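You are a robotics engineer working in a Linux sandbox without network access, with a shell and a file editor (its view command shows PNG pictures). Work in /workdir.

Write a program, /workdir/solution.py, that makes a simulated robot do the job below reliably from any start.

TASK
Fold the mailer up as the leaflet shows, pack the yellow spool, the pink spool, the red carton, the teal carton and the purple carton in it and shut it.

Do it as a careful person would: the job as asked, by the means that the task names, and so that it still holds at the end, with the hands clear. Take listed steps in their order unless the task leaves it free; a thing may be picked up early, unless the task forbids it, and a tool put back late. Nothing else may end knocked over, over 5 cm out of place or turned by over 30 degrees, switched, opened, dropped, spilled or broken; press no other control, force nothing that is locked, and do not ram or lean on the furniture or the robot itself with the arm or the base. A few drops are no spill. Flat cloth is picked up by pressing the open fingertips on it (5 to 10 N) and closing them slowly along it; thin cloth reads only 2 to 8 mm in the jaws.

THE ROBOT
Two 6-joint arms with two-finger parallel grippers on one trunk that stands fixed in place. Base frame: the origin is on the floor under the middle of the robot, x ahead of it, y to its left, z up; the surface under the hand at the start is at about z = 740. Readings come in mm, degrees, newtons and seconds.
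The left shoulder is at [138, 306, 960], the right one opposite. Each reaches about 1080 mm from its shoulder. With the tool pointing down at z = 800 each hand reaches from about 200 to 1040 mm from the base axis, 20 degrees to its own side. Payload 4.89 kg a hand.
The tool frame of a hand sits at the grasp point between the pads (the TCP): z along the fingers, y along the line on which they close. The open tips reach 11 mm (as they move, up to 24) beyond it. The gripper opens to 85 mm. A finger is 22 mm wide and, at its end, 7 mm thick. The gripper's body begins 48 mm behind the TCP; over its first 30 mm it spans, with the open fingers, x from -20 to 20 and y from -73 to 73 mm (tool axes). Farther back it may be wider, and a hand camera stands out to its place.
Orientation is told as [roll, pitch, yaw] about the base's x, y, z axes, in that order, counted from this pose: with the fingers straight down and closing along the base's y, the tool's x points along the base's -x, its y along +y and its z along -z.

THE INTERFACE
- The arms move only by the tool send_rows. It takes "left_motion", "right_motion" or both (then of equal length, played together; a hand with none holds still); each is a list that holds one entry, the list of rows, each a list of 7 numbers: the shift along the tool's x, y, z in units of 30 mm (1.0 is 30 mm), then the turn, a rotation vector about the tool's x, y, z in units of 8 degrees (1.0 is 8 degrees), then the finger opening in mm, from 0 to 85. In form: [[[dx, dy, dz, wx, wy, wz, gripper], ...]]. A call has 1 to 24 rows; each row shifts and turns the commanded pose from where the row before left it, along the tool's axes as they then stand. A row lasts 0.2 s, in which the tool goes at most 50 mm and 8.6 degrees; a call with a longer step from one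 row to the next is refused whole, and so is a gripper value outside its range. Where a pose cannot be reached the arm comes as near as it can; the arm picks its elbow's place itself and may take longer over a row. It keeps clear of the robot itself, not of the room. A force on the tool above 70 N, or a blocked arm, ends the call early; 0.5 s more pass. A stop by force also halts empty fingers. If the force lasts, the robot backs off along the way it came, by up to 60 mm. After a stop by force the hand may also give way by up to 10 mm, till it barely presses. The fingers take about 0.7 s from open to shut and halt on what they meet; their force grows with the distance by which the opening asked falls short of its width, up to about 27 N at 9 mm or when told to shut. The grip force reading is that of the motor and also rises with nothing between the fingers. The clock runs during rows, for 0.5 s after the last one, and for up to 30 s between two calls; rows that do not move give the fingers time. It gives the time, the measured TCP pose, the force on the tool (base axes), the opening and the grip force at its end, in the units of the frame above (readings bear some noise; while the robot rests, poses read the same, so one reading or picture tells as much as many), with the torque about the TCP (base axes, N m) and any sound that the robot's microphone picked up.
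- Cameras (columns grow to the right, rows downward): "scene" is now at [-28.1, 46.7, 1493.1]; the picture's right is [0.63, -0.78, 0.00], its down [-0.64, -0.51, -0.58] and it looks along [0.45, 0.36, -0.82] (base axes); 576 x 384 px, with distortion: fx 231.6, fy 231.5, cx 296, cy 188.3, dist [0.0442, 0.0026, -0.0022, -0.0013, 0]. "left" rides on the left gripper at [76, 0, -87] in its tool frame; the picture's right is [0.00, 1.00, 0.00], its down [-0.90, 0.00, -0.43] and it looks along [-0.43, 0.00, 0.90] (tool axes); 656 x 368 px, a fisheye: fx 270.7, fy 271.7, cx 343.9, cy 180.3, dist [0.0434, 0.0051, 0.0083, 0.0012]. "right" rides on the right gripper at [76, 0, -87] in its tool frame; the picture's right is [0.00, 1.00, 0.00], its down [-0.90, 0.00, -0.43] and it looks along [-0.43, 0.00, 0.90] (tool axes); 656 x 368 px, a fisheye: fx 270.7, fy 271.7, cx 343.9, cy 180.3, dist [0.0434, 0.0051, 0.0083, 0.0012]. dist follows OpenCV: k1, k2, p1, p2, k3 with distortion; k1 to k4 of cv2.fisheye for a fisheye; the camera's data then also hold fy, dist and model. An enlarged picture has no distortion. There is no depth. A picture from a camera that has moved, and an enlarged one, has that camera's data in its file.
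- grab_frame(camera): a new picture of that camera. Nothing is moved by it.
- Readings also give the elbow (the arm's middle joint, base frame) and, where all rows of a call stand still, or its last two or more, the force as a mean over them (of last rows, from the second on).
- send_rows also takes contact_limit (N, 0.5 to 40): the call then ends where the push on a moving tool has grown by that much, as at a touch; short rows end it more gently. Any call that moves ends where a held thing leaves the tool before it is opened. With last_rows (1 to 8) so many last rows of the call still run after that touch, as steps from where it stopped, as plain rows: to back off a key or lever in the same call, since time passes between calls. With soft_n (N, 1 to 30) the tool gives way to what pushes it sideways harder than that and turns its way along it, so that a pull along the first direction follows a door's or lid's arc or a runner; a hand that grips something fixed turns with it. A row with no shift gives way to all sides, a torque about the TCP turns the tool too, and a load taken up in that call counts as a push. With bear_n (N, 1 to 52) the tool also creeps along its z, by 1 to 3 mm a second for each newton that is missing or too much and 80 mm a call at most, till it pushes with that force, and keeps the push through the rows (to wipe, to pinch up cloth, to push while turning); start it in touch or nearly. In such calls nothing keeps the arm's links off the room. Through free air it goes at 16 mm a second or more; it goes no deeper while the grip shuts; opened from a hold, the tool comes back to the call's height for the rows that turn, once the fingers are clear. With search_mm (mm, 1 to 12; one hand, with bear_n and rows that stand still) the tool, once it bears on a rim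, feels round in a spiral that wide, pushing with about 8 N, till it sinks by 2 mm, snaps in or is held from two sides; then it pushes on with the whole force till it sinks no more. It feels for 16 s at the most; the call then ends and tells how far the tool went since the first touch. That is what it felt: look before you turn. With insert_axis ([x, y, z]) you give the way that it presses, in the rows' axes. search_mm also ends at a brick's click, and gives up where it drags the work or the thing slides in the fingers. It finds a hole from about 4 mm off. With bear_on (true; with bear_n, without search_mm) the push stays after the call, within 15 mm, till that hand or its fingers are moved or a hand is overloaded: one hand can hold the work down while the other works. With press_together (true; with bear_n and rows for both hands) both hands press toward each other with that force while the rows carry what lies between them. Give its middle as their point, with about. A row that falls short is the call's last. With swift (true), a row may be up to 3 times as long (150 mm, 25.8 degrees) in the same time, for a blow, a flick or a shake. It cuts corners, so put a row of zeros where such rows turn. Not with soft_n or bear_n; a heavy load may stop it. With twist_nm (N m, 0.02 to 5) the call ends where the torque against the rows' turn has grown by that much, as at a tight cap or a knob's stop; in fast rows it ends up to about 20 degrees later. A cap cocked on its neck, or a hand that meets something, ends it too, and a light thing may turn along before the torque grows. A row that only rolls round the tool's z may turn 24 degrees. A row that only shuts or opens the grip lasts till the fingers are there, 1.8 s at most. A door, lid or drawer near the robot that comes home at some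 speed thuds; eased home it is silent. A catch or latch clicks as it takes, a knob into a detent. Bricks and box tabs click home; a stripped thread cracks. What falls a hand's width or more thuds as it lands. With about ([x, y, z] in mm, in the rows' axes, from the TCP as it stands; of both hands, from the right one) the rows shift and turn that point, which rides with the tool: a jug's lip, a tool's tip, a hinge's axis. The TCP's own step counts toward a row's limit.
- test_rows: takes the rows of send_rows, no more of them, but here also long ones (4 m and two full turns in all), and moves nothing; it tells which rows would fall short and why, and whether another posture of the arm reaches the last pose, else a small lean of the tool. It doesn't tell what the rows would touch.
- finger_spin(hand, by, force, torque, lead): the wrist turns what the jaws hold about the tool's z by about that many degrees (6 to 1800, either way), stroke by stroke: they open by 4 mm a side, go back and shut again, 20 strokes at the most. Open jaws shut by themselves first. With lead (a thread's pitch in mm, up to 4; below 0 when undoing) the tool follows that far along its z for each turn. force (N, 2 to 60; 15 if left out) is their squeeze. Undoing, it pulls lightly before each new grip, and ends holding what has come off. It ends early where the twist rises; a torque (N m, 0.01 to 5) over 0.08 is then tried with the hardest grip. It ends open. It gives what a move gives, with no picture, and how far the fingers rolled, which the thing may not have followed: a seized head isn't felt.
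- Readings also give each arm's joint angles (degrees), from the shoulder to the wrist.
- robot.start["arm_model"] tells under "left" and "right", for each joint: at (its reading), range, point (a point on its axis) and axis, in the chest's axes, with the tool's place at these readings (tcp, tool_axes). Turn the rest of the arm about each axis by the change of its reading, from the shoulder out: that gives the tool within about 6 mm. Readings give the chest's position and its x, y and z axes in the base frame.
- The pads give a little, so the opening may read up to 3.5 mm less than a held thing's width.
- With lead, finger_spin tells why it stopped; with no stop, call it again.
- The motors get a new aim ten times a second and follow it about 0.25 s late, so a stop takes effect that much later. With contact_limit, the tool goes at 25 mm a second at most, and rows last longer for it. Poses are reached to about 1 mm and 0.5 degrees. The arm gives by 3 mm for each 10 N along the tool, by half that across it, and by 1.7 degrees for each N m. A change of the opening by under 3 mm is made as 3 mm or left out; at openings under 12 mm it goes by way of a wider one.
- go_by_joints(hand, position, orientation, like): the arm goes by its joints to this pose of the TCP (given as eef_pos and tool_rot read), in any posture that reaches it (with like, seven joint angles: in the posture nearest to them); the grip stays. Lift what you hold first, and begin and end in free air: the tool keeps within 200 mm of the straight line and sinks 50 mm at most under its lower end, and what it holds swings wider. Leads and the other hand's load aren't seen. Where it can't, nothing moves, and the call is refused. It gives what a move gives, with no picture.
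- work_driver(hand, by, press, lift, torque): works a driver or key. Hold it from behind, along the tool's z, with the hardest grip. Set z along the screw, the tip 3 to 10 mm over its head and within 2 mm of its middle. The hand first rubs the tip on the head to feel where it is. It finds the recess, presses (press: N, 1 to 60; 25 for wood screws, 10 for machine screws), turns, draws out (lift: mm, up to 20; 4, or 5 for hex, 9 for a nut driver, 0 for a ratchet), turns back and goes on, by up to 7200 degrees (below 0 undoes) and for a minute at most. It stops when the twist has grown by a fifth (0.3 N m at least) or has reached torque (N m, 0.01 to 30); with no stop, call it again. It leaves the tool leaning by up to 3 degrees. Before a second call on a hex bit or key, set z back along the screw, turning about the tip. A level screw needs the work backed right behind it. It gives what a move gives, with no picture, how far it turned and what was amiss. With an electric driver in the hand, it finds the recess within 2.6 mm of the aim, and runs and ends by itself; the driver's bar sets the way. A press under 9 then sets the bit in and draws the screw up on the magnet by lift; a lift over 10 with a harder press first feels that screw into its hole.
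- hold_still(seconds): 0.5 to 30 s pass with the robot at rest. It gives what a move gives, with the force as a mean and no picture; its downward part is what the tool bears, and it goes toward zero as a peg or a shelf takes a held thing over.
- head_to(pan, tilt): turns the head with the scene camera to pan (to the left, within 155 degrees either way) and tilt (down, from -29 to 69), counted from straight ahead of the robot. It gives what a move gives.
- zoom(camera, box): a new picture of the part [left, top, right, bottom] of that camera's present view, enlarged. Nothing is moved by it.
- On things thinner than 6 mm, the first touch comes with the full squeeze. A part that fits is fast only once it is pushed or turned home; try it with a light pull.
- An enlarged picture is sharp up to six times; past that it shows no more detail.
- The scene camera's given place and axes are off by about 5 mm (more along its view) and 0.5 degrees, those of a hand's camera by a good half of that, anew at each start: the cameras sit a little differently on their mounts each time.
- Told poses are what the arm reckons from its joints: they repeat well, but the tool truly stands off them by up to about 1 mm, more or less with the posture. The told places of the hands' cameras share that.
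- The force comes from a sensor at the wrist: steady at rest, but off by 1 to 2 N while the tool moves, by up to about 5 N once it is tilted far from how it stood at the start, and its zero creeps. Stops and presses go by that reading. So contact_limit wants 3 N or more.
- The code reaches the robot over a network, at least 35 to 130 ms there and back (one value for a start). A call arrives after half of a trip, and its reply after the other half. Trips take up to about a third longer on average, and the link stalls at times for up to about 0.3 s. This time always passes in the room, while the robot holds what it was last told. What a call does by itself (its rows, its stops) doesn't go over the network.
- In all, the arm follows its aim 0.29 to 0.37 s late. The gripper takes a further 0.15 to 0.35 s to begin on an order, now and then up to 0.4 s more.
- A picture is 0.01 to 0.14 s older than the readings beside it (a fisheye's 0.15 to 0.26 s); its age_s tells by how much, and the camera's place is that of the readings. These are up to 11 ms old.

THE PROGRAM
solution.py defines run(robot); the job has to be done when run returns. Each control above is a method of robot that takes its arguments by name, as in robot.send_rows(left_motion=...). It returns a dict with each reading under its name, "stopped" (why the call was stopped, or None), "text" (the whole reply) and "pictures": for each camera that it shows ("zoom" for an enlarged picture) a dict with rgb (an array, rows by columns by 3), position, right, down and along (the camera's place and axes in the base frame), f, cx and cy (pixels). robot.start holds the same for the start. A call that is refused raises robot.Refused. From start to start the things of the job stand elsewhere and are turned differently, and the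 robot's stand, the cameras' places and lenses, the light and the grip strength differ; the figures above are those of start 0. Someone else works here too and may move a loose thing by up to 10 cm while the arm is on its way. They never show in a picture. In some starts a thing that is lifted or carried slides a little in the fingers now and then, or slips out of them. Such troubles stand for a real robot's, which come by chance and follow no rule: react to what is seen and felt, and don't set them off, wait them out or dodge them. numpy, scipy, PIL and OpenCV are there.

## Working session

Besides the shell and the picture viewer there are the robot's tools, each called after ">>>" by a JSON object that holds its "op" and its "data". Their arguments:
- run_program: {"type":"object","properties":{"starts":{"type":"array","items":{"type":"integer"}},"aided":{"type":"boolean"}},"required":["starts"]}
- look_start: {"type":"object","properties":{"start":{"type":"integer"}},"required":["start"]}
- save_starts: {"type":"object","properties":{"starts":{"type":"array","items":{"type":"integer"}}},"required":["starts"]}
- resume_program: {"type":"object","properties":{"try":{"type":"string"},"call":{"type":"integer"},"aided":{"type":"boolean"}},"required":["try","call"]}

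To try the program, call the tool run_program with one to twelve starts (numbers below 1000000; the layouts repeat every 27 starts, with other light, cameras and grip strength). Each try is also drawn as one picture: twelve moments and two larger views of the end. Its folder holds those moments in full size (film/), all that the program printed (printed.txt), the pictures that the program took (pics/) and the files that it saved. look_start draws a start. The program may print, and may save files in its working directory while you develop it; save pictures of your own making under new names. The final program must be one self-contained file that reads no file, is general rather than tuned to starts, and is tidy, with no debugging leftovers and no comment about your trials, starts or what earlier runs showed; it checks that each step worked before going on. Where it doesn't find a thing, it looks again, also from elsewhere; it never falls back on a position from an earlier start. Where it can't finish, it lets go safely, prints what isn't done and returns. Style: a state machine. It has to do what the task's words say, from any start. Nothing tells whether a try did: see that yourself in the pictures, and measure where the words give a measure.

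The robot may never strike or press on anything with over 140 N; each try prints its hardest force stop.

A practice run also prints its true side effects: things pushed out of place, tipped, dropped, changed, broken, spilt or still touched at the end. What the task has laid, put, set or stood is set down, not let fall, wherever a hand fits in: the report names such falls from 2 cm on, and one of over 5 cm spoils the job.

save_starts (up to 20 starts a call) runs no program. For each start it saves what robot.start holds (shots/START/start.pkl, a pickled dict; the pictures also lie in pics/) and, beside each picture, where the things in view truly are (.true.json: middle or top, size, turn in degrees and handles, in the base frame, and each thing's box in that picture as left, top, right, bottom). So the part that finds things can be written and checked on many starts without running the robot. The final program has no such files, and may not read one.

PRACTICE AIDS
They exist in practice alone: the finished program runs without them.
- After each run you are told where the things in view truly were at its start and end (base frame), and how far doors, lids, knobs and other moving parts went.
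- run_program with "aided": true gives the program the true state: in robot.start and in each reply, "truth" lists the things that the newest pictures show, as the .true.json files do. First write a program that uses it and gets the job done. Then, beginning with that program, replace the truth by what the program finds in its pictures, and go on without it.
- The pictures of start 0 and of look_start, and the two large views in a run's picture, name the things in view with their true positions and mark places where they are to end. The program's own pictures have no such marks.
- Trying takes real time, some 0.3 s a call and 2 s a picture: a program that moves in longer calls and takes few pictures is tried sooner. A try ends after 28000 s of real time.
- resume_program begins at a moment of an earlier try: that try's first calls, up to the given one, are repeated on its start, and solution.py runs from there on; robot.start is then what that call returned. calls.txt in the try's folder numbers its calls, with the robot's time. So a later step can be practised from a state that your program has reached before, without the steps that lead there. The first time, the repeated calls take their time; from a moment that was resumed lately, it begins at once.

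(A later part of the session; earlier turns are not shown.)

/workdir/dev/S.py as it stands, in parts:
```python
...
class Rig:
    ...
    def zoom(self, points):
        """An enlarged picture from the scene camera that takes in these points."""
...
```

>>> {"op": "run_program", "data": {"starts": [509,1013,1200,1501,1777,2024,2345,2718,3141,3500,4096,4711]}}

```text
start 509: the program ran to its end; ended at 886 s after 525 calls; force stops 0; side effects: none; picture: runs/072_start509/film.png
truly, at the start (base frame, mm): mailer middle [776.0, 58.0, 741.0], turned -159.0 degrees; yellow spool middle [983.0, 252.0, 748.0], turned -49.0 degrees; mailer inside top [776.0, 57.0, 743.0], turned -159.0 degrees; pink spool middle [834.0, 255.0, 748.0], turned 116.0 degrees; red carton middle [553.0, -198.0, 748.0], turned -24.0 degrees; teal carton middle [533.0, -53.0, 748.0], turned 162.0 degrees; purple carton middle [627.0, -153.0, 748.0], turned -162.0 degrees; mailer right lid wing middle [735.0, -159.0, 741.0], turned to 0.0 degrees (shut 90.0, open 0.0); mailer right back ear middle [692.0, -75.0, 741.0], turned to 0.0 degrees (shut 90.0, open 0.0); mailer lid middle [842.0, -116.0, 741.0], turned to -0.0 degrees (shut 90.0, open 0.0); mailer lid flap middle [872.0, -196.0, 741.0], turned to 0.0 degrees (shut 90.0, open 0.0); mailer back wall middle [810.0, -31.0, 741.0], turned to -0.0 degrees (shut 90.0, open 0.0); mailer right side middle [658.0, 14.0, 741.0], turned to 0.0 degrees (shut 90.0, open 0.0); mailer right front ear middle [624.0, 105.0, 741.0], turned to -0.0 degrees (shut 90.0, open 0.0); mailer left lid wing middle [950.0, -78.0, 741.0], turned to 0.0 degrees (shut 90.0, open 0.0); mailer inner wall middle [723.0, 199.0, 741.0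], turned to -0.0 degrees (shut 90.0, open 0.0)
truly, at the end (base frame, mm): mailer middle [647.0, -132.0, 741.0], turned -48.0 degrees
truly, parts that move: mailer right lid wing turns from 90 (shut) to 0 (open) degrees: 0 at the start, 0 to 158.7 on the way, 91.5 at the end; mailer right back ear turns from 90 (shut) to 0 (open) degrees: 0 at the start, -60.9 to 164.7 on the way, 89.4 at the end; mailer lid turns from 90 (shut) to 0 (open) degrees: -0 at the start, -0 to 90 on the way, 90 at the end; mailer lid flap turns from 90 (shut) to 0 (open) degrees: 0 at the start, 0 to 104.4 on the way, 89 at the end; mailer back wall turns from 90 (shut) to 0 (open) degrees: -0 at the start, -0.1 to 90.7 on the way, 87.1 at the end; mailer right side turns from 90 (shut) to 0 (open) degrees: 0 at the start, 0 to 155.5 on the way, 89.7 at the end; mailer right front ear turns from 90 (shut) to 0 (open) degrees: -0 at the start, -61 to 145.3 on the way, 89.6 at the end; mailer left lid wing turns from 90 (shut) to 0 (open) degrees: 0 at the start, 0 to 156.7 on the way, 90.9 at the end

start 1013: the program ran to its end; ended at 695 s after 416 calls; force stops 0; side effects: none; picture: runs/072_start1013/film.png
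truly, at the start (base frame, mm): mailer middle [426.0, 31.0, 741.0], turned -87.0 degrees; yellow spool middle [545.0, 274.0, 748.0], turned 2.0 degrees; mailer inside top [428.0, 31.0, 743.0], turned -87.0 degrees; pink spool middle [309.0, 229.0, 748.0], turned -6.0 degrees; red carton middle [454.0, -235.0, 748.0], turned -16.0 degrees; teal carton middle [367.0, -307.0, 748.0], turned 8.0 degrees; purple carton middle [548.0, -317.0, 748.0], turned 27.0 degrees; leaflet middle [775.0, 353.0, 873.0], turned -92.0 degrees; mailer left lid wing middle [609.0, 155.0, 741.0], turned to 0.0 degrees (shut 90.0, open 0.0); mailer left back ear middle [515.0, 161.0, 741.0], turned to 0.0 degrees (shut 90.0, open 0.0); mailer lid flap middle [698.0, 44.0, 741.0], turned to 0.0 degrees (shut 90.0, open 0.0); red bead pot middle [515.0, 510.0, 753.0], turned -90.0 degrees; mailer lid middle [612.0, 40.0, 741.0], turned to -0.0 degrees (shut 90.0, open 0.0); mailer right lid wing middle [621.0, -75.0, 741.0], turned to 0.0 degrees (shut 90.0, open 0.0); blue swivel pot middle [515.0, 580.0, 753.0], turned -90.0 degrees; mailer left side middle [420.0, 156.0, 741.0], turned to 0.0 degrees (shut 90.0, open 0.0)
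truly, at the end (base frame, mm): mailer middle [471.0, -72.0, 741.0], turned -80.0 degrees; bell sinker middle [405.0, 510.0, 753.0], turned -90.0 degrees; bell sinker middle [405.0, 580.0, 753.0], turned -90.0 degrees; red bead pot middle [515.0, 510.0, 753.0], turned -90.0 degrees; blue swivel pot middle [515.0, 580.0, 753.0], turned -90.0 degrees; bell sinker middle [405.0, 650.0, 753.0], turned -90.0 degrees; mailer left side middle [453.0, 28.0, 766.0], turned to 90.1 degrees (shut 90.0, open 0.0); mailer left lid wing middle [458.0, 24.0, 773.0], turned to 92.7 degrees (shut 90.0, open 0.0)
truly, parts that move: mailer left lid wing turns from 90 (shut) to 0 (open) degrees: 0 at the start, 0 to 161.1 on the way, 92.7 at the end; mailer left back ear turns from 90 (shut) to 0 (open) degrees: 0 at the start, -68.1 to 164.7 on the way, 89.4 at the end; mailer lid flap turns from 90 (shut) to 0 (open) degrees: 0 at the start, 0 to 96 on the way, 87.8 at the end; mailer lid turns from 90 (shut) to 0 (open) degrees: -0 at the start, -0 to 91.6 on the way, 91.6 at the end; mailer right lid wing turns from 90 (shut) to 0 (open) degrees: 0 at the start, 0 to 157.7 on the way, 91.1 at the end; mailer left side turns from 90 (shut) to 0 (open) degrees: 0 at the start, 0 to 157.6 on the way, 90.1 at the end; mailer left front ear turns from 90 (shut) to 0 (open) degrees: -0 at the start, -68.1 to 145.7 on the way, 89.6 at the end; mailer back wall turns from 90 (shut) to 0 (open) degrees: -0 at the start, -0 to 90.7 on the way, 87.3 at the end

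start 1200: the program ran to its end; ended at 796 s after 459 calls; force stops 0; side effects: none; picture: runs/072_start1200/film.png
truly, at the start (base frame, mm): mailer middle [587.0, 353.0, 741.0], turned -54.0 degrees; yellow spool middle [507.0, 595.0, 748.0], turned -47.0 degrees; mailer inside top [588.0, 354.0, 743.0], turned -54.0 degrees; pink spool middle [371.0, 529.0, 748.0], turned -120.0 degrees; red carton middle [579.0, 55.0, 748.0], turned -107.0 degrees; teal carton middle [431.0, 72.0, 748.0], turned 156.0 degrees; purple carton middle [758.0, 126.0, 748.0], turned -62.0 degrees; mailer left front ear middle [434.0, 397.0, 741.0], turned to -0.0 degrees (shut 90.0, open 0.0); mailer left side middle [513.0, 455.0, 741.0], turned to 0.0 degrees (shut 90.0, open 0.0); mailer left back ear middle [590.0, 510.0, 741.0], turned to 0.0 degrees (shut 90.0, open 0.0); mailer front wall middle [509.0, 297.0, 741.0], turned to -0.0 degrees (shut 90.0, open 0.0); mailer wall top middle [487.0, 281.0, 741.0], turned to -0.0 degrees (shut 90.0, open 0.0); mailer right front ear middle [582.0, 194.0, 741.0], turned to -0.0 degrees (shut 90.0, open 0.0); mailer inner wall middle [466.0, 265.0, 741.0], turned to -0.0 degrees (shut 90.0, open 0.0); mailer back wall middle [664.0, 409.0, 741.0], turned to -0.0 degrees (shut 90.0, open 0.0); mailer left lid wing middle [672.0, 557.0, 741.0], turned to 0.0 degrees (shut 90.0, open 0.0)
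truly, at the end (base frame, mm): mailer middle [565.0, 100.0, 741.0], turned -63.0 degrees; mailer left side middle [518.0, 190.0, 766.0], turned to 89.9 degrees (shut 90.0, open 0.0); mailer left lid wing middle [525.0, 187.0, 772.0], turned to 92.2 degrees (shut 90.0, open 0.0)
truly, parts that move: mailer left front ear turns from 90 (shut) to 0 (open) degrees: -0 at the start, -59.2 to 146.9 on the way, 89.6 at the end; mailer left side turns from 90 (shut) to 0 (open) degrees: 0 at the start, 0 to 154.9 on the way, 89.9 at the end; mailer left back ear turns from 90 (shut) to 0 (open) degrees: 0 at the start, -59.2 to 165.6 on the way, 89.4 at the end; mailer front wall turns from 90 (shut) to 0 (open) degrees: -0 at the start, -0.1 to 90.6 on the way, 89.4 at the end; mailer wall top turns from 90 (shut) to 0 (open) degrees: -0 at the start, -0 to 97.2 on the way, 89.3 at the end; mailer right front ear turns from 90 (shut) to 0 (open) degrees: -0 at the start, -68 to 143.2 on the way, 89.6 at the end; mailer inner wall turns from 90 (shut) to 0 (open) degrees: -0 at the start, -0 to 109 on the way, 89.9 at the end; mailer back wall turns from 90 (shut) to 0 (open) degrees: -0 at the start, -0.2 to 90.7 on the way, 87.3 at the end

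start 1501: the program ran to its end; ended at 800 s after 475 calls; force stops 0; side effects: none; picture: runs/072_start1501/film.png
truly, at the start (base frame, mm): mailer middle [688.0, 101.0, 741.0], turned -168.0 degrees; yellow spool middle [829.0, 326.0, 748.0], turned 63.0 degrees; mailer inside top [689.0, 100.0, 743.0], turned -168.0 degrees; pink spool middle [886.0, 236.0, 748.0], turned 164.0 degrees; red carton middle [536.0, -312.0, 748.0], turned 178.0 degrees; teal carton middle [418.0, 47.0, 748.0], turned 143.0 degrees; purple carton middle [609.0, -250.0, 748.0], turned -73.0 degrees; mailer right lid wing middle [615.0, -107.0, 741.0], turned to 0.0 degrees (shut 90.0, open 0.0); mailer inner wall middle [658.0, 248.0, 741.0], turned to -0.0 degrees (shut 90.0, open 0.0); mailer wall top middle [663.0, 222.0, 741.0], turned to -0.0 degrees (shut 90.0, open 0.0); mailer right back ear middle [585.0, -18.0, 741.0], turned to 0.0 degrees (shut 90.0, open 0.0); mailer front wall middle [669.0, 195.0, 741.0], turned to -0.0 degrees (shut 90.0, open 0.0); mailer left front ear middle [791.0, 223.0, 741.0], turned to -0.0 degrees (shut 90.0, open 0.0); mailer lid flap middle [744.0, -165.0, 741.0], turned to 0.0 degrees (shut 90.0, open 0.0); mailer lid middle [727.0, -81.0, 741.0], turned to -0.0 degrees (shut 90.0, open 0.0); mailer right front ear middle [545.0, 171.0, 741.0], turned to -0.0 degrees (shut 90.0, open 0.0)
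truly, at the end (base frame, mm): mailer middle [582.0, -5.0, 741.0], turned -108.0 degrees
truly, parts that move: mailer right lid wing turns from 90 (shut) to 0 (open) degrees: 0 at the start, 0 to 159 on the way, 92.3 at the end; mailer inner wall turns from 90 (shut) to 0 (open) degrees: -0 at the start, -0 to 109 on the way, 92.3 at the end; mailer wall top turns from 90 (shut) to 0 (open) degrees: -0 at the start, -0 to 97.3 on the way, 86.9 at the end; mailer right back ear turns from 90 (shut) to 0 (open) degrees: 0 at the start, -69.9 to 165.9 on the way, 89.4 at the end; mailer front wall turns from 90 (shut) to 0 (open) degrees: -0 at the start, -0.1 to 90.7 on the way, 89.4 at the end; mailer left front ear turns from 90 (shut) to 0 (open) degrees: -0 at the start, -40.8 to 146.3 on the way, 89.6 at the end; mailer lid flap turns from 90 (shut) to 0 (open) degrees: 0 at the start, 0 to 101.1 on the way, 87.7 at the end; mailer lid turns from 90 (shut) to 0 (open) degrees: -0 at the start, -0 to 91.8 on the way, 91.8 at the end
Trouble trying to pack the things: the pink spool cannot be gripped.

start 1777: the program ran to its end; ended at 817 s after 507 calls; force stops 0; side effects: none; picture: runs/072_start1777/film.png
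truly, at the start (base frame, mm): mailer middle [635.0, 385.0, 741.0], turned 61.0 degrees; yellow spool middle [376.0, 691.0, 748.0], turned 107.0 degrees; mailer inside top [633.0, 386.0, 743.0], turned 61.0 degrees; pink spool middle [589.0, 645.0, 748.0], turned -84.0 degrees; red carton middle [372.0, 273.0, 748.0], turned 180.0 degrees; teal carton middle [576.0, 102.0, 748.0], turned 97.0 degrees; purple carton middle [397.0, 158.0, 748.0], turned 63.0 degrees; mailer left side middle [573.0, 276.0, 741.0], turned to 0.0 degrees (shut 90.0, open 0.0); mailer lid flap middle [397.0, 519.0, 741.0], turned to 0.0 degrees (shut 90.0, open 0.0); mailer lid middle [472.0, 477.0, 741.0], turned to 0.0 degrees (shut 90.0, open 0.0); mailer left front ear middle [658.0, 228.0, 741.0], turned to -0.0 degrees (shut 90.0, open 0.0); mailer left back ear middle [490.0, 323.0, 741.0], turned to 0.0 degrees (shut 90.0, open 0.0); mailer right lid wing middle [526.0, 578.0, 741.0], turned to 0.0 degrees (shut 90.0, open 0.0); mailer left lid wing middle [413.0, 378.0, 741.0], turned to 0.0 degrees (shut 90.0, open 0.0); mailer back wall middle [551.0, 432.0, 741.0], turned to -0.0 degrees (shut 90.0, open 0.0); mailer right back ear middle [613.0, 541.0, 741.0], turned to 0.0 degrees (shut 90.0, open 0.0)
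truly, at the end (base frame, mm): mailer left side middle [480.0, 252.0, 766.0], turned to 90.0 degrees (shut 90.0, open 0.0); mailer left lid wing middle [485.0, 247.0, 772.0], turned to 92.1 degrees (shut 90.0, open 0.0)
truly, parts that move: mailer left side turns from 90 (shut) to 0 (open) degrees: 0 at the start, 0 to 157.7 on the way, 90 at the end; mailer lid flap turns from 90 (shut) to 0 (open) degrees: 0 at the start, 0 to 102.3 on the way, 87.3 at the end; mailer lid turns from 90 (shut) to 0 (open) degrees: 0 at the start, 0 to 92.2 on the way, 92.2 at the end; mailer left front ear turns from 90 (shut) to 0 (open) degrees: -0 at the start, -68.3 to 145.2 on the way, 89.6 at the end; mailer left back ear turns from 90 (shut) to 0 (open) degrees: 0 at the start, -68.3 to 165 on the way, 89.4 at the end; mailer right lid wing turns from 90 (shut) to 0 (open) degrees: 0 at the start, 0 to 156.8 on the way, 90.6 at the end; mailer left lid wing turns from 90 (shut) to 0 (open) degrees: 0 at the start, 0 to 159.3 on the way, 92.1 at the end; mailer back wall turns from 90 (shut) to 0 (open) degrees: -0 at the start, -0.3 to 90.7 on the way, 87.3 at the end

start 2024: the program ran to its end; ended at 802 s after 485 calls; force stops 0; side effects: none; picture: runs/072_start2024/film.png
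truly, at the start (base frame, mm): mailer middle [693.0, -156.0, 741.0], turned 151.0 degrees; yellow spool middle [890.0, 164.0, 748.0], turned -114.0 degrees; mailer inside top [692.0, -158.0, 743.0], turned 151.0 degrees; pink spool middle [766.0, 142.0, 748.0], turned 90.0 degrees; red carton middle [536.0, 93.0, 748.0], turned -142.0 degrees; teal carton middle [441.0, -175.0, 748.0], turned -171.0 degrees; purple carton middle [462.0, -53.0, 748.0], turned 131.0 degrees; mailer right front ear middle [630.0, -10.0, 741.0], turned to -0.0 degrees (shut 90.0, open 0.0); mailer right lid wing middle [501.0, -266.0, 741.0], turned to 0.0 degrees (shut 90.0, open 0.0); mailer lid middle [603.0, -319.0, 741.0], turned to 0.0 degrees (shut 90.0, open 0.0); mailer lid flap middle [561.0, -395.0, 741.0], turned to 0.0 degrees (shut 90.0, open 0.0); mailer right back ear middle [537.0, -179.0, 741.0], turned to 0.0 degrees (shut 90.0, open 0.0); mailer back wall middle [647.0, -240.0, 741.0], turned to -0.0 degrees (shut 90.0, open 0.0); mailer inner wall middle [766.0, -25.0, 741.0], turned to -0.0 degrees (shut 90.0, open 0.0); mailer wall top middle [753.0, -48.0, 741.0], turned to -0.0 degrees (shut 90.0, open 0.0); mailer left lid wing middle [702.0, -378.0, 741.0], turned to 0.0 degrees (shut 90.0, open 0.0)
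truly, at the end (base frame, mm): mailer middle [582.0, -92.0, 741.0], turned -113.0 degrees
truly, parts that move: mailer right front ear turns from 90 (shut) to 0 (open) degrees: -0 at the start, -61 to 145.8 on the way, 89.6 at the end; mailer right lid wing turns from 90 (shut) to 0 (open) degrees: 0 at the start, 0 to 157.6 on the way, 91.1 at the end; mailer lid turns from 90 (shut) to 0 (open) degrees: 0 at the start, 0 to 91.3 on the way, 91.3 at the end; mailer lid flap turns from 90 (shut) to 0 (open) degrees: 0 at the start, 0 to 99.4 on the way, 88.1 at the end; mailer right back ear turns from 90 (shut) to 0 (open) degrees: 0 at the start, -61 to 166.3 on the way, 89.4 at the end; mailer back wall turns from 90 (shut) to 0 (open) degrees: -0 at the start, -0 to 90.7 on the way, 87.2 at the end; mailer inner wall turns from 90 (shut) to 0 (open) degrees: -0 at the start, -0 to 108.8 on the way, 91.3 at the end; mailer wall top turns from 90 (shut) to 0 (open) degrees: -0 at the start, -0 to 97.3 on the way, 87.9 at the end

start 2345: the program ran to its end; ended at 1071 s after 630 calls; force stops 0; side effects: none; picture: runs/072_start2345/film.png
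truly, at the start (base frame, mm): mailer middle [776.0, 58.0, 741.0], turned -159.0 degrees; yellow spool middle [983.0, 252.0, 748.0], turned -49.0 degrees; mailer inside top [776.0, 57.0, 743.0], turned -159.0 degrees; pink spool middle [834.0, 255.0, 748.0], turned 116.0 degrees; red carton middle [553.0, -198.0, 748.0], turned -24.0 degrees; teal carton middle [533.0, -53.0, 748.0], turned 162.0 degrees; purple carton middle [627.0, -153.0, 748.0], turned -162.0 degrees; mailer right lid wing middle [735.0, -159.0, 741.0], turned to 0.0 degrees (shut 90.0, open 0.0); mailer lid flap middle [872.0, -196.0, 741.0], turned to 0.0 degrees (shut 90.0, open 0.0); mailer right front ear middle [624.0, 105.0, 741.0], turned to -0.0 degrees (shut 90.0, open 0.0); mailer inner wall middle [723.0, 199.0, 741.0], turned to -0.0 degrees (shut 90.0, open 0.0); mailer right back ear middle [692.0, -75.0, 741.0], turned to 0.0 degrees (shut 90.0, open 0.0); mailer lid middle [842.0, -116.0, 741.0], turned to -0.0 degrees (shut 90.0, open 0.0); mailer wall top middle [732.0, 174.0, 741.0], turned to -0.0 degrees (shut 90.0, open 0.0); mailer front wall middle [742.0, 148.0, 741.0], turned to -0.0 degrees (shut 90.0, open 0.0); mailer back wall middle [810.0, -31.0, 741.0], turned to -0.0 degrees (shut 90.0, open 0.0)
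truly, at the end (base frame, mm): mailer middle [650.0, -124.0, 741.0], turned -48.0 degrees
truly, parts that move: mailer right lid wing turns from 90 (shut) to 0 (open) degrees: 0 at the start, 0 to 158.9 on the way, 91.4 at the end; mailer lid flap turns from 90 (shut) to 0 (open) degrees: 0 at the start, 0 to 108.9 on the way, 88.3 at the end; mailer right front ear turns from 90 (shut) to 0 (open) degrees: -0 at the start, -51.7 to 143.8 on the way, 89.6 at the end; mailer inner wall turns from 90 (shut) to 0 (open) degrees: -0 at the start, -0 to 108.9 on the way, 92.9 at the end; mailer right back ear turns from 90 (shut) to 0 (open) degrees: 0 at the start, -51.6 to 163.2 on the way, 89.4 at the end; mailer lid turns from 90 (shut) to 0 (open) degrees: -0 at the start, -0 to 91.1 on the way, 91.1 at the end; mailer wall top turns from 90 (shut) to 0 (open) degrees: -0 at the start, -0 to 97.3 on the way, 86.3 at the end; mailer front wall turns from 90 (shut) to 0 (open) degrees: -0 at the start, -0.1 to 90.7 on the way, 89.4 at the end
Trouble trying to pack the things: the teal carton is not in its place.
Trouble trying to shut the lid: the flap or a wing catches on a wall.
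Trouble trying to shut the lid: the flap or a wing catches on a wall.
Trouble trying to shut the lid: the flap or a wing catches on a wall.

start 2718: the program ran to its end; ended at 772 s after 434 calls; force stops 0; side effects: none; picture: runs/072_start2718/film.png
truly, at the start (base frame, mm): mailer middle [459.0, 306.0, 741.0], turned -86.0 degrees; yellow spool middle [375.0, 648.0, 748.0], turned -83.0 degrees; mailer inside top [461.0, 306.0, 743.0], turned -86.0 degrees; pink spool middle [503.0, 623.0, 748.0], turned -151.0 degrees; red carton middle [471.0, 1.0, 748.0], turned 123.0 degrees; teal carton middle [429.0, 100.0, 748.0], turned -44.0 degrees; purple carton middle [619.0, 100.0, 748.0], turned -152.0 degrees; mailer right back ear middle [564.0, 188.0, 741.0], turned to 0.0 degrees (shut 90.0, open 0.0); mailer right side middle [469.0, 181.0, 741.0], turned to 0.0 degrees (shut 90.0, open 0.0); mailer right lid wing middle [657.0, 206.0, 741.0], turned to 0.0 degrees (shut 90.0, open 0.0); mailer right front ear middle [372.0, 173.0, 741.0], turned to -0.0 degrees (shut 90.0, open 0.0); bell sinker middle [455.0, 910.0, 753.0], turned -90.0 degrees; leaflet middle [738.0, 774.0, 873.0], turned -102.0 degrees; mailer back wall middle [555.0, 313.0, 741.0], turned to -0.0 degrees (shut 90.0, open 0.0); mailer left side middle [450.0, 431.0, 741.0], turned to 0.0 degrees (shut 90.0, open 0.0); red bead pot middle [565.0, 910.0, 753.0], turned -90.0 degrees
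truly, at the end (base frame, mm): mailer middle [517.0, 232.0, 741.0], turned -80.0 degrees; mailer left side middle [500.0, 332.0, 766.0], turned to 89.9 degrees (shut 90.0, open 0.0); mailer left lid wing middle [505.0, 328.0, 772.0], turned to 92.5 degrees (shut 90.0, open 0.0)
truly, parts that move: mailer right back ear turns from 90 (shut) to 0 (open) degrees: 0 at the start, -65.9 to 165.9 on the way, 89.4 at the end; mailer right side turns from 90 (shut) to 0 (open) degrees: 0 at the start, 0 to 157 on the way, 90 at the end; mailer right lid wing turns from 90 (shut) to 0 (open) degrees: 0 at the start, 0 to 157.4 on the way, 91.1 at the end; mailer right front ear turns from 90 (shut) to 0 (open) degrees: -0 at the start, -66 to 146.1 on the way, 89.6 at the end; mailer back wall turns from 90 (shut) to 0 (open) degrees: -0 at the start, -0 to 90.7 on the way, 87.3 at the end; mailer left side turns from 90 (shut) to 0 (open) degrees: 0 at the start, 0 to 157.6 on the way, 89.9 at the end; mailer left front ear turns from 90 (shut) to 0 (open) degrees: -0 at the start, -67.7 to 146.6 on the way, 89.6 at the end; mailer lid turns from 90 (shut) to 0 (open) degrees: -0 at the start, -0 to 92.1 on the way, 92.1 at the end

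start 3141: the program ran to its end; ended at 762 s after 431 calls; force stops 0; side effects: none; picture: runs/072_start3141/film.png
truly, at the start (base frame, mm): mailer middle [722.0, -98.0, 741.0], turned -112.0 degrees; yellow spool middle [734.0, 134.0, 748.0], turned 34.0 degrees; mailer inside top [723.0, -99.0, 743.0], turned -112.0 degrees; pink spool middle [786.0, 273.0, 748.0], turned -106.0 degrees; red carton middle [417.0, -195.0, 748.0], turned -58.0 degrees; teal carton middle [429.0, -308.0, 748.0], turned -12.0 degrees; purple carton middle [473.0, -83.0, 748.0], turned 134.0 degrees; mailer right side middle [675.0, -215.0, 741.0], turned to 0.0 degrees (shut 90.0, open 0.0); mailer right front ear middle [585.0, -178.0, 741.0], turned to -0.0 degrees (shut 90.0, open 0.0); mailer left front ear middle [678.0, 55.0, 741.0], turned to -0.0 degrees (shut 90.0, open 0.0); mailer right back ear middle [764.0, -250.0, 741.0], turned to 0.0 degrees (shut 90.0, open 0.0); mailer inner wall middle [583.0, -42.0, 741.0], turned to -0.0 degrees (shut 90.0, open 0.0); mailer wall top middle [608.0, -52.0, 741.0], turned to -0.0 degrees (shut 90.0, open 0.0); mailer front wall middle [633.0, -63.0, 741.0], turned to -0.0 degrees (shut 90.0, open 0.0); mailer right lid wing middle [855.0, -275.0, 741.0], turned to 0.0 degrees (shut 90.0, open 0.0); mailer left side middle [769.0, 19.0, 741.0], turned to 0.0 degrees (shut 90.0, open 0.0)
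truly, at the end (base frame, mm): mailer middle [611.0, -111.0, 741.0], turned -98.0 degrees
truly, parts that move: mailer right side turns from 90 (shut) to 0 (open) degrees: 0 at the start, 0 to 158 on the way, 90 at the end; mailer right front ear turns from 90 (shut) to 0 (open) degrees: -0 at the start, -69.4 to 144.9 on the way, 89.6 at the end; mailer left front ear turns from 90 (shut) to 0 (open) degrees: -0 at the start, -61.6 to 144.8 on the way, 89.6 at the end; mailer right back ear turns from 90 (shut) to 0 (open) degrees: 0 at the start, -69.4 to 165.1 on the way, 89.6 at the end; mailer inner wall turns from 90 (shut) to 0 (open) degrees: -0 at the start, -0 to 108.9 on the way, 88 at the end; mailer wall top turns from 90 (shut) to 0 (open) degrees: -0 at the start, -0 to 97 on the way, 91.2 at the end; mailer front wall turns from 90 (shut) to 0 (open) degrees: -0 at the start, -0.1 to 90.6 on the way, 89.4 at the end; mailer right lid wing turns from 90 (shut) to 0 (open) degrees: 0 at the start, 0 to 159.2 on the way, 92.4 at the end

start 3500: the program ran to its end; ended at 842 s after 503 calls; force stops 0; side effects: none; picture: runs/072_start3500/film.png
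truly, at the start (base frame, mm): mailer middle [683.0, 115.0, 741.0], turned -144.0 degrees; yellow spool middle [915.0, 289.0, 748.0], turned -120.0 degrees; mailer inside top [684.0, 113.0, 743.0], turned -144.0 degrees; pink spool middle [784.0, 394.0, 748.0], turned 141.0 degrees; red carton middle [613.0, -133.0, 748.0], turned -149.0 degrees; teal carton middle [489.0, -74.0, 748.0], turned 80.0 degrees; purple carton middle [538.0, -299.0, 748.0], turned -10.0 degrees; mailer inner wall middle [594.0, 236.0, 741.0], turned to -0.0 degrees (shut 90.0, open 0.0); mailer wall top middle [610.0, 214.0, 741.0], turned to -0.0 degrees (shut 90.0, open 0.0); mailer front wall middle [626.0, 192.0, 741.0], turned to -0.0 degrees (shut 90.0, open 0.0); mailer left front ear middle [727.0, 267.0, 741.0], turned to -0.0 degrees (shut 90.0, open 0.0); mailer left side middle [784.0, 189.0, 741.0], turned to 0.0 degrees (shut 90.0, open 0.0); mailer right front ear middle [524.0, 119.0, 741.0], turned to -0.0 degrees (shut 90.0, open 0.0); mailer right side middle [581.0, 40.0, 741.0], turned to 0.0 degrees (shut 90.0, open 0.0); mailer left back ear middle [840.0, 112.0, 741.0], turned to 0.0 degrees (shut 90.0, open 0.0); mailer back wall middle [739.0, 37.0, 741.0], turned to -0.0 degrees (shut 90.0, open 0.0)
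truly, at the end (base frame, mm): mailer middle [586.0, -1.0, 741.0], turned -108.0 degrees; mailer right side middle [554.0, -97.0, 766.0], turned to 90.2 degrees (shut 90.0, open 0.0); mailer right lid wing middle [560.0, -93.0, 772.0], turned to 91.9 degrees (shut 90.0, open 0.0)
truly, parts that move: mailer inner wall turns from 90 (shut) to 0 (open) degrees: -0 at the start, -0 to 109.6 on the way, 88.7 at the end; mailer wall top turns from 90 (shut) to 0 (open) degrees: -0 at the start, -0 to 97.8 on the way, 90.5 at the end; mailer front wall turns from 90 (shut) to 0 (open) degrees: -0 at the start, -0.1 to 90.7 on the way, 89.4 at the end; mailer left front ear turns from 90 (shut) to 0 (open) degrees: -0 at the start, -56.1 to 145.8 on the way, 89.6 at the end; mailer left side turns from 90 (shut) to 0 (open) degrees: 0 at the start, 0 to 154 on the way, 90 at the end; mailer right front ear turns from 90 (shut) to 0 (open) degrees: -0 at the start, -66.5 to 144.2 on the way, 89.6 at the end; mailer right side turns from 90 (shut) to 0 (open) degrees: 0 at the start, 0 to 157.2 on the way, 90.2 at the end; mailer left back ear turns from 90 (shut) to 0 (open) degrees: 0 at the start, -56 to 165.7 on the way, 89.4 at the end
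Trouble trying to pack the things: stopped in row 19 (left hand): the held thing left the tool; the commanded pose is now the measured one.

start 4096: the program ran to its end; ended at 833 s after 526 calls; force stops 0; side effects: none; picture: runs/072_start4096/film.png
truly, at the start (base frame, mm): mailer middle [623.0, 449.0, 741.0], turned 107.0 degrees; yellow spool middle [326.0, 707.0, 748.0], turned -3.0 degrees; mailer inside top [622.0, 449.0, 743.0], turned 107.0 degrees; pink spool middle [403.0, 662.0, 748.0], turned -170.0 degrees; red carton middle [638.0, 97.0, 748.0], turned 147.0 degrees; teal carton middle [328.0, 235.0, 748.0], turned 91.0 degrees; purple carton middle [608.0, 208.0, 748.0], turned 128.0 degrees; mailer left lid wing middle [475.0, 285.0, 741.0], turned to 0.0 degrees (shut 90.0, open 0.0); mailer left back ear middle [568.0, 302.0, 741.0], turned to 0.0 degrees (shut 90.0, open 0.0); mailer left side middle [660.0, 329.0, 741.0], turned to 0.0 degrees (shut 90.0, open 0.0); bell sinker middle [405.0, 960.0, 753.0], turned -90.0 degrees; bell sinker middle [405.0, 1030.0, 753.0], turned -90.0 degrees; mailer lid middle [445.0, 396.0, 741.0], turned to 0.0 degrees (shut 90.0, open 0.0); bell sinker middle [405.0, 1100.0, 753.0], turned -90.0 degrees; mailer left front ear middle [753.0, 357.0, 741.0], turned to -0.0 degrees (shut 90.0, open 0.0); mailer back wall middle [532.0, 422.0, 741.0], turned to -0.0 degrees (shut 90.0, open 0.0)
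truly, at the end (base frame, mm): mailer middle [494.0, 167.0, 741.0], turned -89.0 degrees
truly, parts that move: mailer left lid wing turns from 90 (shut) to 0 (open) degrees: 0 at the start, 0 to 159 on the way, 92.2 at the end; mailer left back ear turns from 90 (shut) to 0 (open) degrees: 0 at the start, -68 to 165.2 on the way, 89.4 at the end; mailer left side turns from 90 (shut) to 0 (open) degrees: 0 at the start, 0 to 157.6 on the way, 89.9 at the end; mailer lid turns from 90 (shut) to 0 (open) degrees: 0 at the start, 0 to 90.9 on the way, 90.9 at the end; mailer left front ear turns from 90 (shut) to 0 (open) degrees: -0 at the start, -68 to 144.8 on the way, 89.6 at the end; mailer back wall turns from 90 (shut) to 0 (open) degrees: -0 at the start, -0.1 to 90.7 on the way, 87.2 at the end; mailer right lid wing turns from 90 (shut) to 0 (open) degrees: 0 at the start, 0 to 159.6 on the way, 92 at the end; mailer right back ear turns from 90 (shut) to 0 (open) degrees: 0 at the start, -62 to 165.6 on the way, 89.4 at the end

start 4711: the program ran to its end; ended at 838 s after 516 calls; force stops 0; side effects: none; picture: runs/072_start4711/film.png
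truly, at the start (base frame, mm): mailer middle [704.0, -7.0, 741.0], turned -134.0 degrees; yellow spool middle [965.0, 265.0, 748.0], turned 64.0 degrees; mailer inside top [705.0, -8.0, 743.0], turned -134.0 degrees; pink spool middle [854.0, 248.0, 748.0], turned 90.0 degrees; red carton middle [436.0, -21.0, 748.0], turned 25.0 degrees; teal carton middle [478.0, -113.0, 748.0], turned 70.0 degrees; purple carton middle [420.0, -201.0, 748.0], turned -24.0 degrees; mailer right lid wing middle [758.0, -221.0, 741.0], turned to 0.0 degrees (shut 90.0, open 0.0); mailer right back ear middle [684.0, -163.0, 741.0], turned to 0.0 degrees (shut 90.0, open 0.0); mailer inner wall middle [596.0, 98.0, 741.0], turned to -0.0 degrees (shut 90.0, open 0.0); mailer right side middle [616.0, -96.0, 741.0], turned to 0.0 degrees (shut 90.0, open 0.0); mailer wall top middle [616.0, 80.0, 741.0], turned to -0.0 degrees (shut 90.0, open 0.0); mailer lid middle [837.0, -137.0, 741.0], turned to -0.0 degrees (shut 90.0, open 0.0); mailer left front ear middle [722.0, 151.0, 741.0], turned to -0.0 degrees (shut 90.0, open 0.0); mailer lid flap middle [898.0, -197.0, 741.0], turned to 0.0 degrees (shut 90.0, open 0.0); mailer back wall middle [772.0, -74.0, 741.0], turned to -0.0 degrees (shut 90.0, open 0.0)
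truly, at the end (base frame, mm): mailer middle [603.0, -61.0, 741.0], turned -104.0 degrees
truly, parts that move: mailer right lid wing turns from 90 (shut) to 0 (open) degrees: 0 at the start, 0 to 156.1 on the way, 90.5 at the end; mailer right back ear turns from 90 (shut) to 0 (open) degrees: 0 at the start, -68.1 to 164.8 on the way, 89.4 at the end; mailer inner wall turns from 90 (shut) to 0 (open) degrees: -0 at the start, -0 to 109.1 on the way, 89.3 at the end; mailer right side turns from 90 (shut) to 0 (open) degrees: 0 at the start, 0 to 157.6 on the way, 90.1 at the end; mailer wall top turns from 90 (shut) to 0 (open) degrees: -0 at the start, -0 to 97.8 on the way, 89.9 at the end; mailer lid turns from 90 (shut) to 0 (open) degrees: -0 at the start, -0 to 92.1 on the way, 92.1 at the end; mailer left front ear turns from 90 (shut) to 0 (open) degrees: -0 at the start, -57.8 to 146.5 on the way, 89.6 at the end; mailer lid flap turns from 90 (shut) to 0 (open) degrees: 0 at the start, 0 to 98 on the way, 87.4 at the end
Trouble trying to fold in the ears: the mailer has moved under the hands.
```

```bash
cd /workdir && dev/ends 072 300; dev/lg 072 2345 | grep -A200 "## shut_lid" | grep -v "hold_corner\|swing_lid\|let_go\|approach" | cut -c1-150 | grep "1480\|147[017]\|##\|!!\|1483" | head -50; dev/lg 072 1501 | grep -B22 -A14 "FAILED pick" | cut -c1-150
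```

```text
## shut_lid call 516 t 863.4 cpu 116
 527 888.8 tuck_flap:1470 l[19.9 67.9 78.2] F[0.4 1.6 0.9] w62.3 | 
 528 890.8 tuck_flap:1471 l[20.3 47.4 54.6] F[-0.7 2.2 1.7] w62.3 | 
 533 900.3 tuck_flap:1477 r[19.1 -62.1 69.4] F[1.2 -3. 0.8] w0.0 | 
 534 902.0 tuck_flap:1480 l[20.1 47.4 47.9] F[-0.2 7.5 0.5] w63.5 r[18.8 -60.7 61.3] F[-0.2 -6.3 3.5] w0.0 | 
 535 904.1 tuck_flap:1480 l[20.4 46.9 49.3] F[-1.7 8.1 6.1] w64.2 r[19. -61.6 58.] F[0. -4.9 5.] w0.0 | 
 536 905.8 tuck_flap:1480 l[20.9 45.2 52.4] F[0.2 2.3 3.] w61.9 r[18.8 -72.5 55.3] F[0.6 1.6 -1.] w0.0 | stopped in row 4 (left hand): the held thing 
 537 907.5 tuck_flap:1480 l[21. 43.4 51.] F[-2.2 3.2 16.5] w65.7 r[19.8 -72.4 55.8] F[0.4 1.1 -0.8] w0.0 | 
!! FAILED shut_lid the flap or a wing catches on a wall
## arrange call 542 t 917.3 cpu 117
## shut_lid call 545 t 917.3 cpu 117
 556 940.3 tuck_flap:1470 l[19.9 67.6 78.4] F[0.5 1.2 1.] w61.6 | 
 557 942.2 tuck_flap:1471 l[20. 46.3 54.] F[0.5 2. 1.1] w61.9 | 
 562 951.3 tuck_flap:1477 r[19.2 -63.1 69.2] F[0.9 -1.8 1.6] w0.0 | 
 563 953.0 tuck_flap:1480 l[19.8 46.1 48.5] F[0.9 7.8 -1.2] w63.1 r[19. -61.2 64.] F[1.1 -8.3 9.6] w0.0 | 
 564 954.5 tuck_flap:1480 l[20.4 46. 49.2] F[0.8 8.8 3.3] w63.8 r[19.1 -61.7 59.4] F[0.2 -7.7 9.] w0.0 | 
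 565 956.2 tuck_flap:1480 l[21.1 43.8 50.7] F[-1.4 3.2 13.] w65.0 r[19. -71.7 55.1] F[0.7 2.4 0.] w0.0 | 
 567 959.6 tuck_flap:1483 l[21.9 44.3 49.2] F[-0.5 4.5 17.8] w66.9 | 
!! FAILED shut_lid the flap or a wing catches on a wall
## arrange call 571 t 966.8 cpu 118
## shut_lid call 574 t 966.8 cpu 119
 585 989.5 tuck_flap:1470 l[20.2 67.6 77.9] F[0.2 1.1 0.8] w61.9 | 
 586 991.5 tuck_flap:1471 l[19.9 46.3 54.] F[0.5 1.9 0.4] w62.3 | 
 591 1000.9 tuck_flap:1477 r[19.6 -62.4 69.9] F[1.2 -1.6 0.8] w0.0 | 
 592 1002.6 tuck_flap:1480 l[20.1 47.4 48.] F[0. 9.3 0.6] w63.8 r[19.8 -59.2 65.6] F[1.5 -10.7 11.8] w0.0 | 
 593 1004.7 tuck_flap:1480 l[20.3 47.1 49.2] F[0.5 9.7 4.7] w65.0 r[19.7 -60. 61.5] F[1.4 -11.5 12.8] w0.0 | 
 594 1007.2 tuck_flap:1480 l[20.7 45. 51.2] F[-2.1 5.6 15.1] w65.0 r[19. -69. 55.9] F[1.1 1.5 -0.7] w0.0 | 
!! FAILED shut_lid the flap or a wing catches on a wall
## arrange call 599 t 1015.4 cpu 120
## shut_lid call 602 t 1015.4 cpu 121
 613 1038.7 tuck_flap:1470 l[19.2 66.4 78.7] F[0.2 0.8 0.] w61.9 | 
 614 1040.5 tuck_flap:1471 l[19.5 45.7 54.5] F[-0.4 3. 0.7] w62.7 | 
 619 1049.9 tuck_flap:1477 r[19.5 -62.4 69.1] F[0.3 -3.1 -0.1] w0.0 | 
 620 1051.7 tuck_flap:1480 l[20.1 44.7 50.1] F[0.6 5.5 1.] w63.1 r[19.7 -57.9 60.3] F[1. -3.6 -0.4] w0.0 | 
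 621 1053.2 tuck_flap:1480 l[19.8 44.2 49.6] F[-0.7 4.3 4.3] w63.1 r[19.9 -58.6 55.4] F[2. -3.9 -1.] w0.0 | 
 622 1054.9 tuck_flap:1480 l[19.9 42.5 45.8] F[-0.8 1. 3.1] w62.3 r[20.2 -69.9 55.7] F[1.3 1.8 -0.4] w0.0 | 
 624 1057.5 tuck_flap:1483 l[19.5 42. 40.6] F[-1. 0.1 1.8] w62.3 | 
 371 614.8 pick:1826 l[-392.4 134.5 22.] F[-0.1 0.1 0.4] w72.0 | 
 fit yellow spool left [830. 328. 0.] 0.87 
 373 615.9 take:1835 l[-393.6 134.2 22.2] F[-0.1 -0.3 0.1] w72.0 | 
 374 617.6 take:1838 l[-393.5 134.4 -2.1] F[-0.5 -0.1 0.3] w72.0 | 
 375 620.4 take:1840 l[-393.5 134.5 -2.] F[-0.2 -0.1 0.] w49.1 | 
 376 621.3 take:1847 l[-393.4 134.5 10.] F[-0. -0.3 -0.7] w49.1 | 
 items yellow[830. 328. 0.]
 377 626.1 carry:1870 l[-59.7 1.5 57.2] F[-0.1 -0. -0.5] w49.1 | 
 380 627.5 set_down:1877 l[-59.8 1.5 57.2] F[0. -0.1 0.1] w49.1 | 
 381 630.6 lower:1059 l[-59.7 1.4 1.1] F[-0.2 -0.4 1.2] w49.1 | 
 382 632.8 set_down:1884 l[-59.7 1.4 1.1] F[-0.2 -0.2 0.4] w57.6 | 
 383 634.7 set_down:1886 l[-59.7 1. 84.3] F[0.2 -0. -0.2] w57.6 | 
 fit yellow spool left [603.8 50.6 0.] 0.85 
 items yellow[603.8 50.6 0.] red[588.8 -7.1 -108.] teal[549.9 4.2 -108.] purple[625.8 -20.2 -108.]
## pack_item call 384 t 634.7 cpu 67
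## pick pink spool call 384 t 634.7 cpu 67
 385 639.5 pick:1823 l[-325.2 216.1 78.] F[0.4 -0.1 -0.2] w72.4 | 
 fit pink spool left [887. 238. 0.] 0.86 
 387 641.5 pick:1826 l[-325.2 216.1 22.2] F[-0.4 -0.1 0.4] w72.4 | 
 fit pink spool left [957. 209. 0.] 0.32 
 389 643.8 centred:1855 l[-325.4 216.1 128.2] F[-0.6 0.8 -0.1] w72.4 | 
## search_item pink spool call 389 t 643.8 cpu 67
!! FAILED pick the pink spool cannot be gripped
!! FAILED pack_item the pink spool cannot be gripped
 393 647.0 let_go:1633 l[-325.1 215.9 137.8] F[0.3 -0.9 0.2] w85.2 | 
 394 649.1 let_go:1633 r[435.3 -138.6 301.8] F[0.5 -0.2 0.2] w0.0 | 
## arrange call 394 t 649.1 cpu 68
## search_item pink spool call 396 t 649.1 cpu 68
## recover pink spool call 399 t 649.1 cpu 69
 400 652.1 park:1622 r[436.9 -135.9 290.4] F[0.4 -0.2 0.6] w0.0 | 
 401 655.4 look_over:1747 l[-348. 280.9 109.1] F[-0.5 -0.8 0.9] w85.2 | 
 403 658.9 look_over:1747 l[-312.6 273.5 109.1] F[0.7 0.4 0.] w85.2 | 
 405 661.7 look_over:1747 l[-265.3 271.2 158.4] F[0.2 0.2 -0.6] w85.2 | 
 fallen pink spool [973.7 208.2 751.7] -20 0 truth None
## check_contents call 406 t 661.7 cpu 71
 407 668.7 park:1622 l[-245.1 -355.6 290.4] F[-0.2 -0.3 0.] w0.0 | 
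 408 672.9 look_over:1747 r[-2.4 2.5 179.] F[-0.3 0.6 -0.8] w0.0 | 
```

View /tmp/m.png

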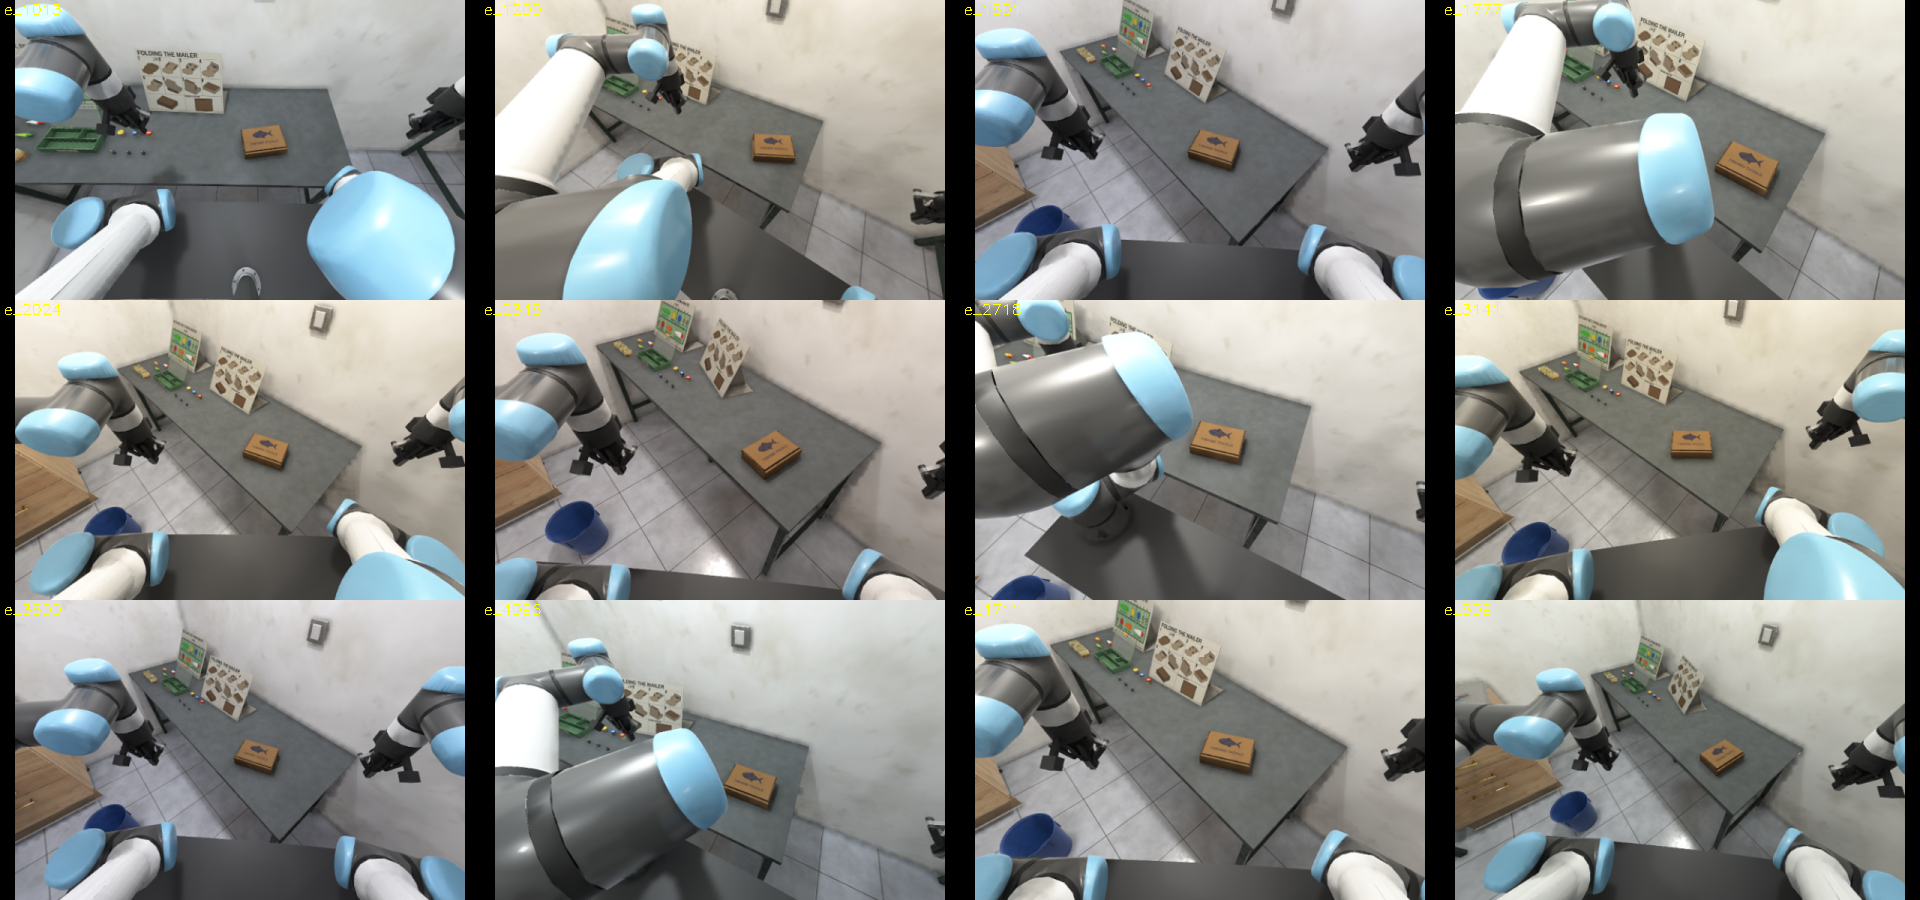

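```bash
cd /workdir && sed -n '/^THICK/,/^def /p' src/a_base.py | head -50; cat > solution.py <<'E'
import numpy as np
from PIL import Image
def run(robot):
    s=robot.start
    for k in s:
        if k.startswith(('left_e','right_e','left_t','right_t','left_f','right_f')): print(k,s[k])
    out=[]
    for cam in ('scene','left','right'):
        r=robot.grab_frame(camera=cam); p=r['pictures'][cam]
        print(cam,[(t['name'],round(t['now'],1)) for t in r.get('truth',[]) if 'now' in t],[(t['centre'],t['yaw']) for t in r.get('truth',[]) if t['name']=='mailer'])
        if cam=='scene':
            d=np.array([650,-124,790])-p['position']; x,y,z=[d@np.array(p[k]) for k in('right','down','along')]
            u,v=x/z*p['f']+p['cx'],y/z*p['f']+p['cy']
            robot.zoom(camera='scene',box=[int(u-48),int(v-32),int(u+48),int(v+32)])
E
```

```text
THICK = 3.0
SIDE_X, SIDE_LEN = 101.5, 48.2
EAR_Y = 68.2
WALL_Y, WALL_LEN, TOP_LEN, INNER_LEN = 71.5, 48.0, 7.0, 45.5
LID_LEN, FLAP_LEN = 133.1, 40.4
WING_X, WING_LEN = 96.8, 41.2
FLAP_Y = WALL_Y + WALL_LEN + LID_LEN
SIGN = {"left": -1, "right": 1}


def both_halves(half):
```

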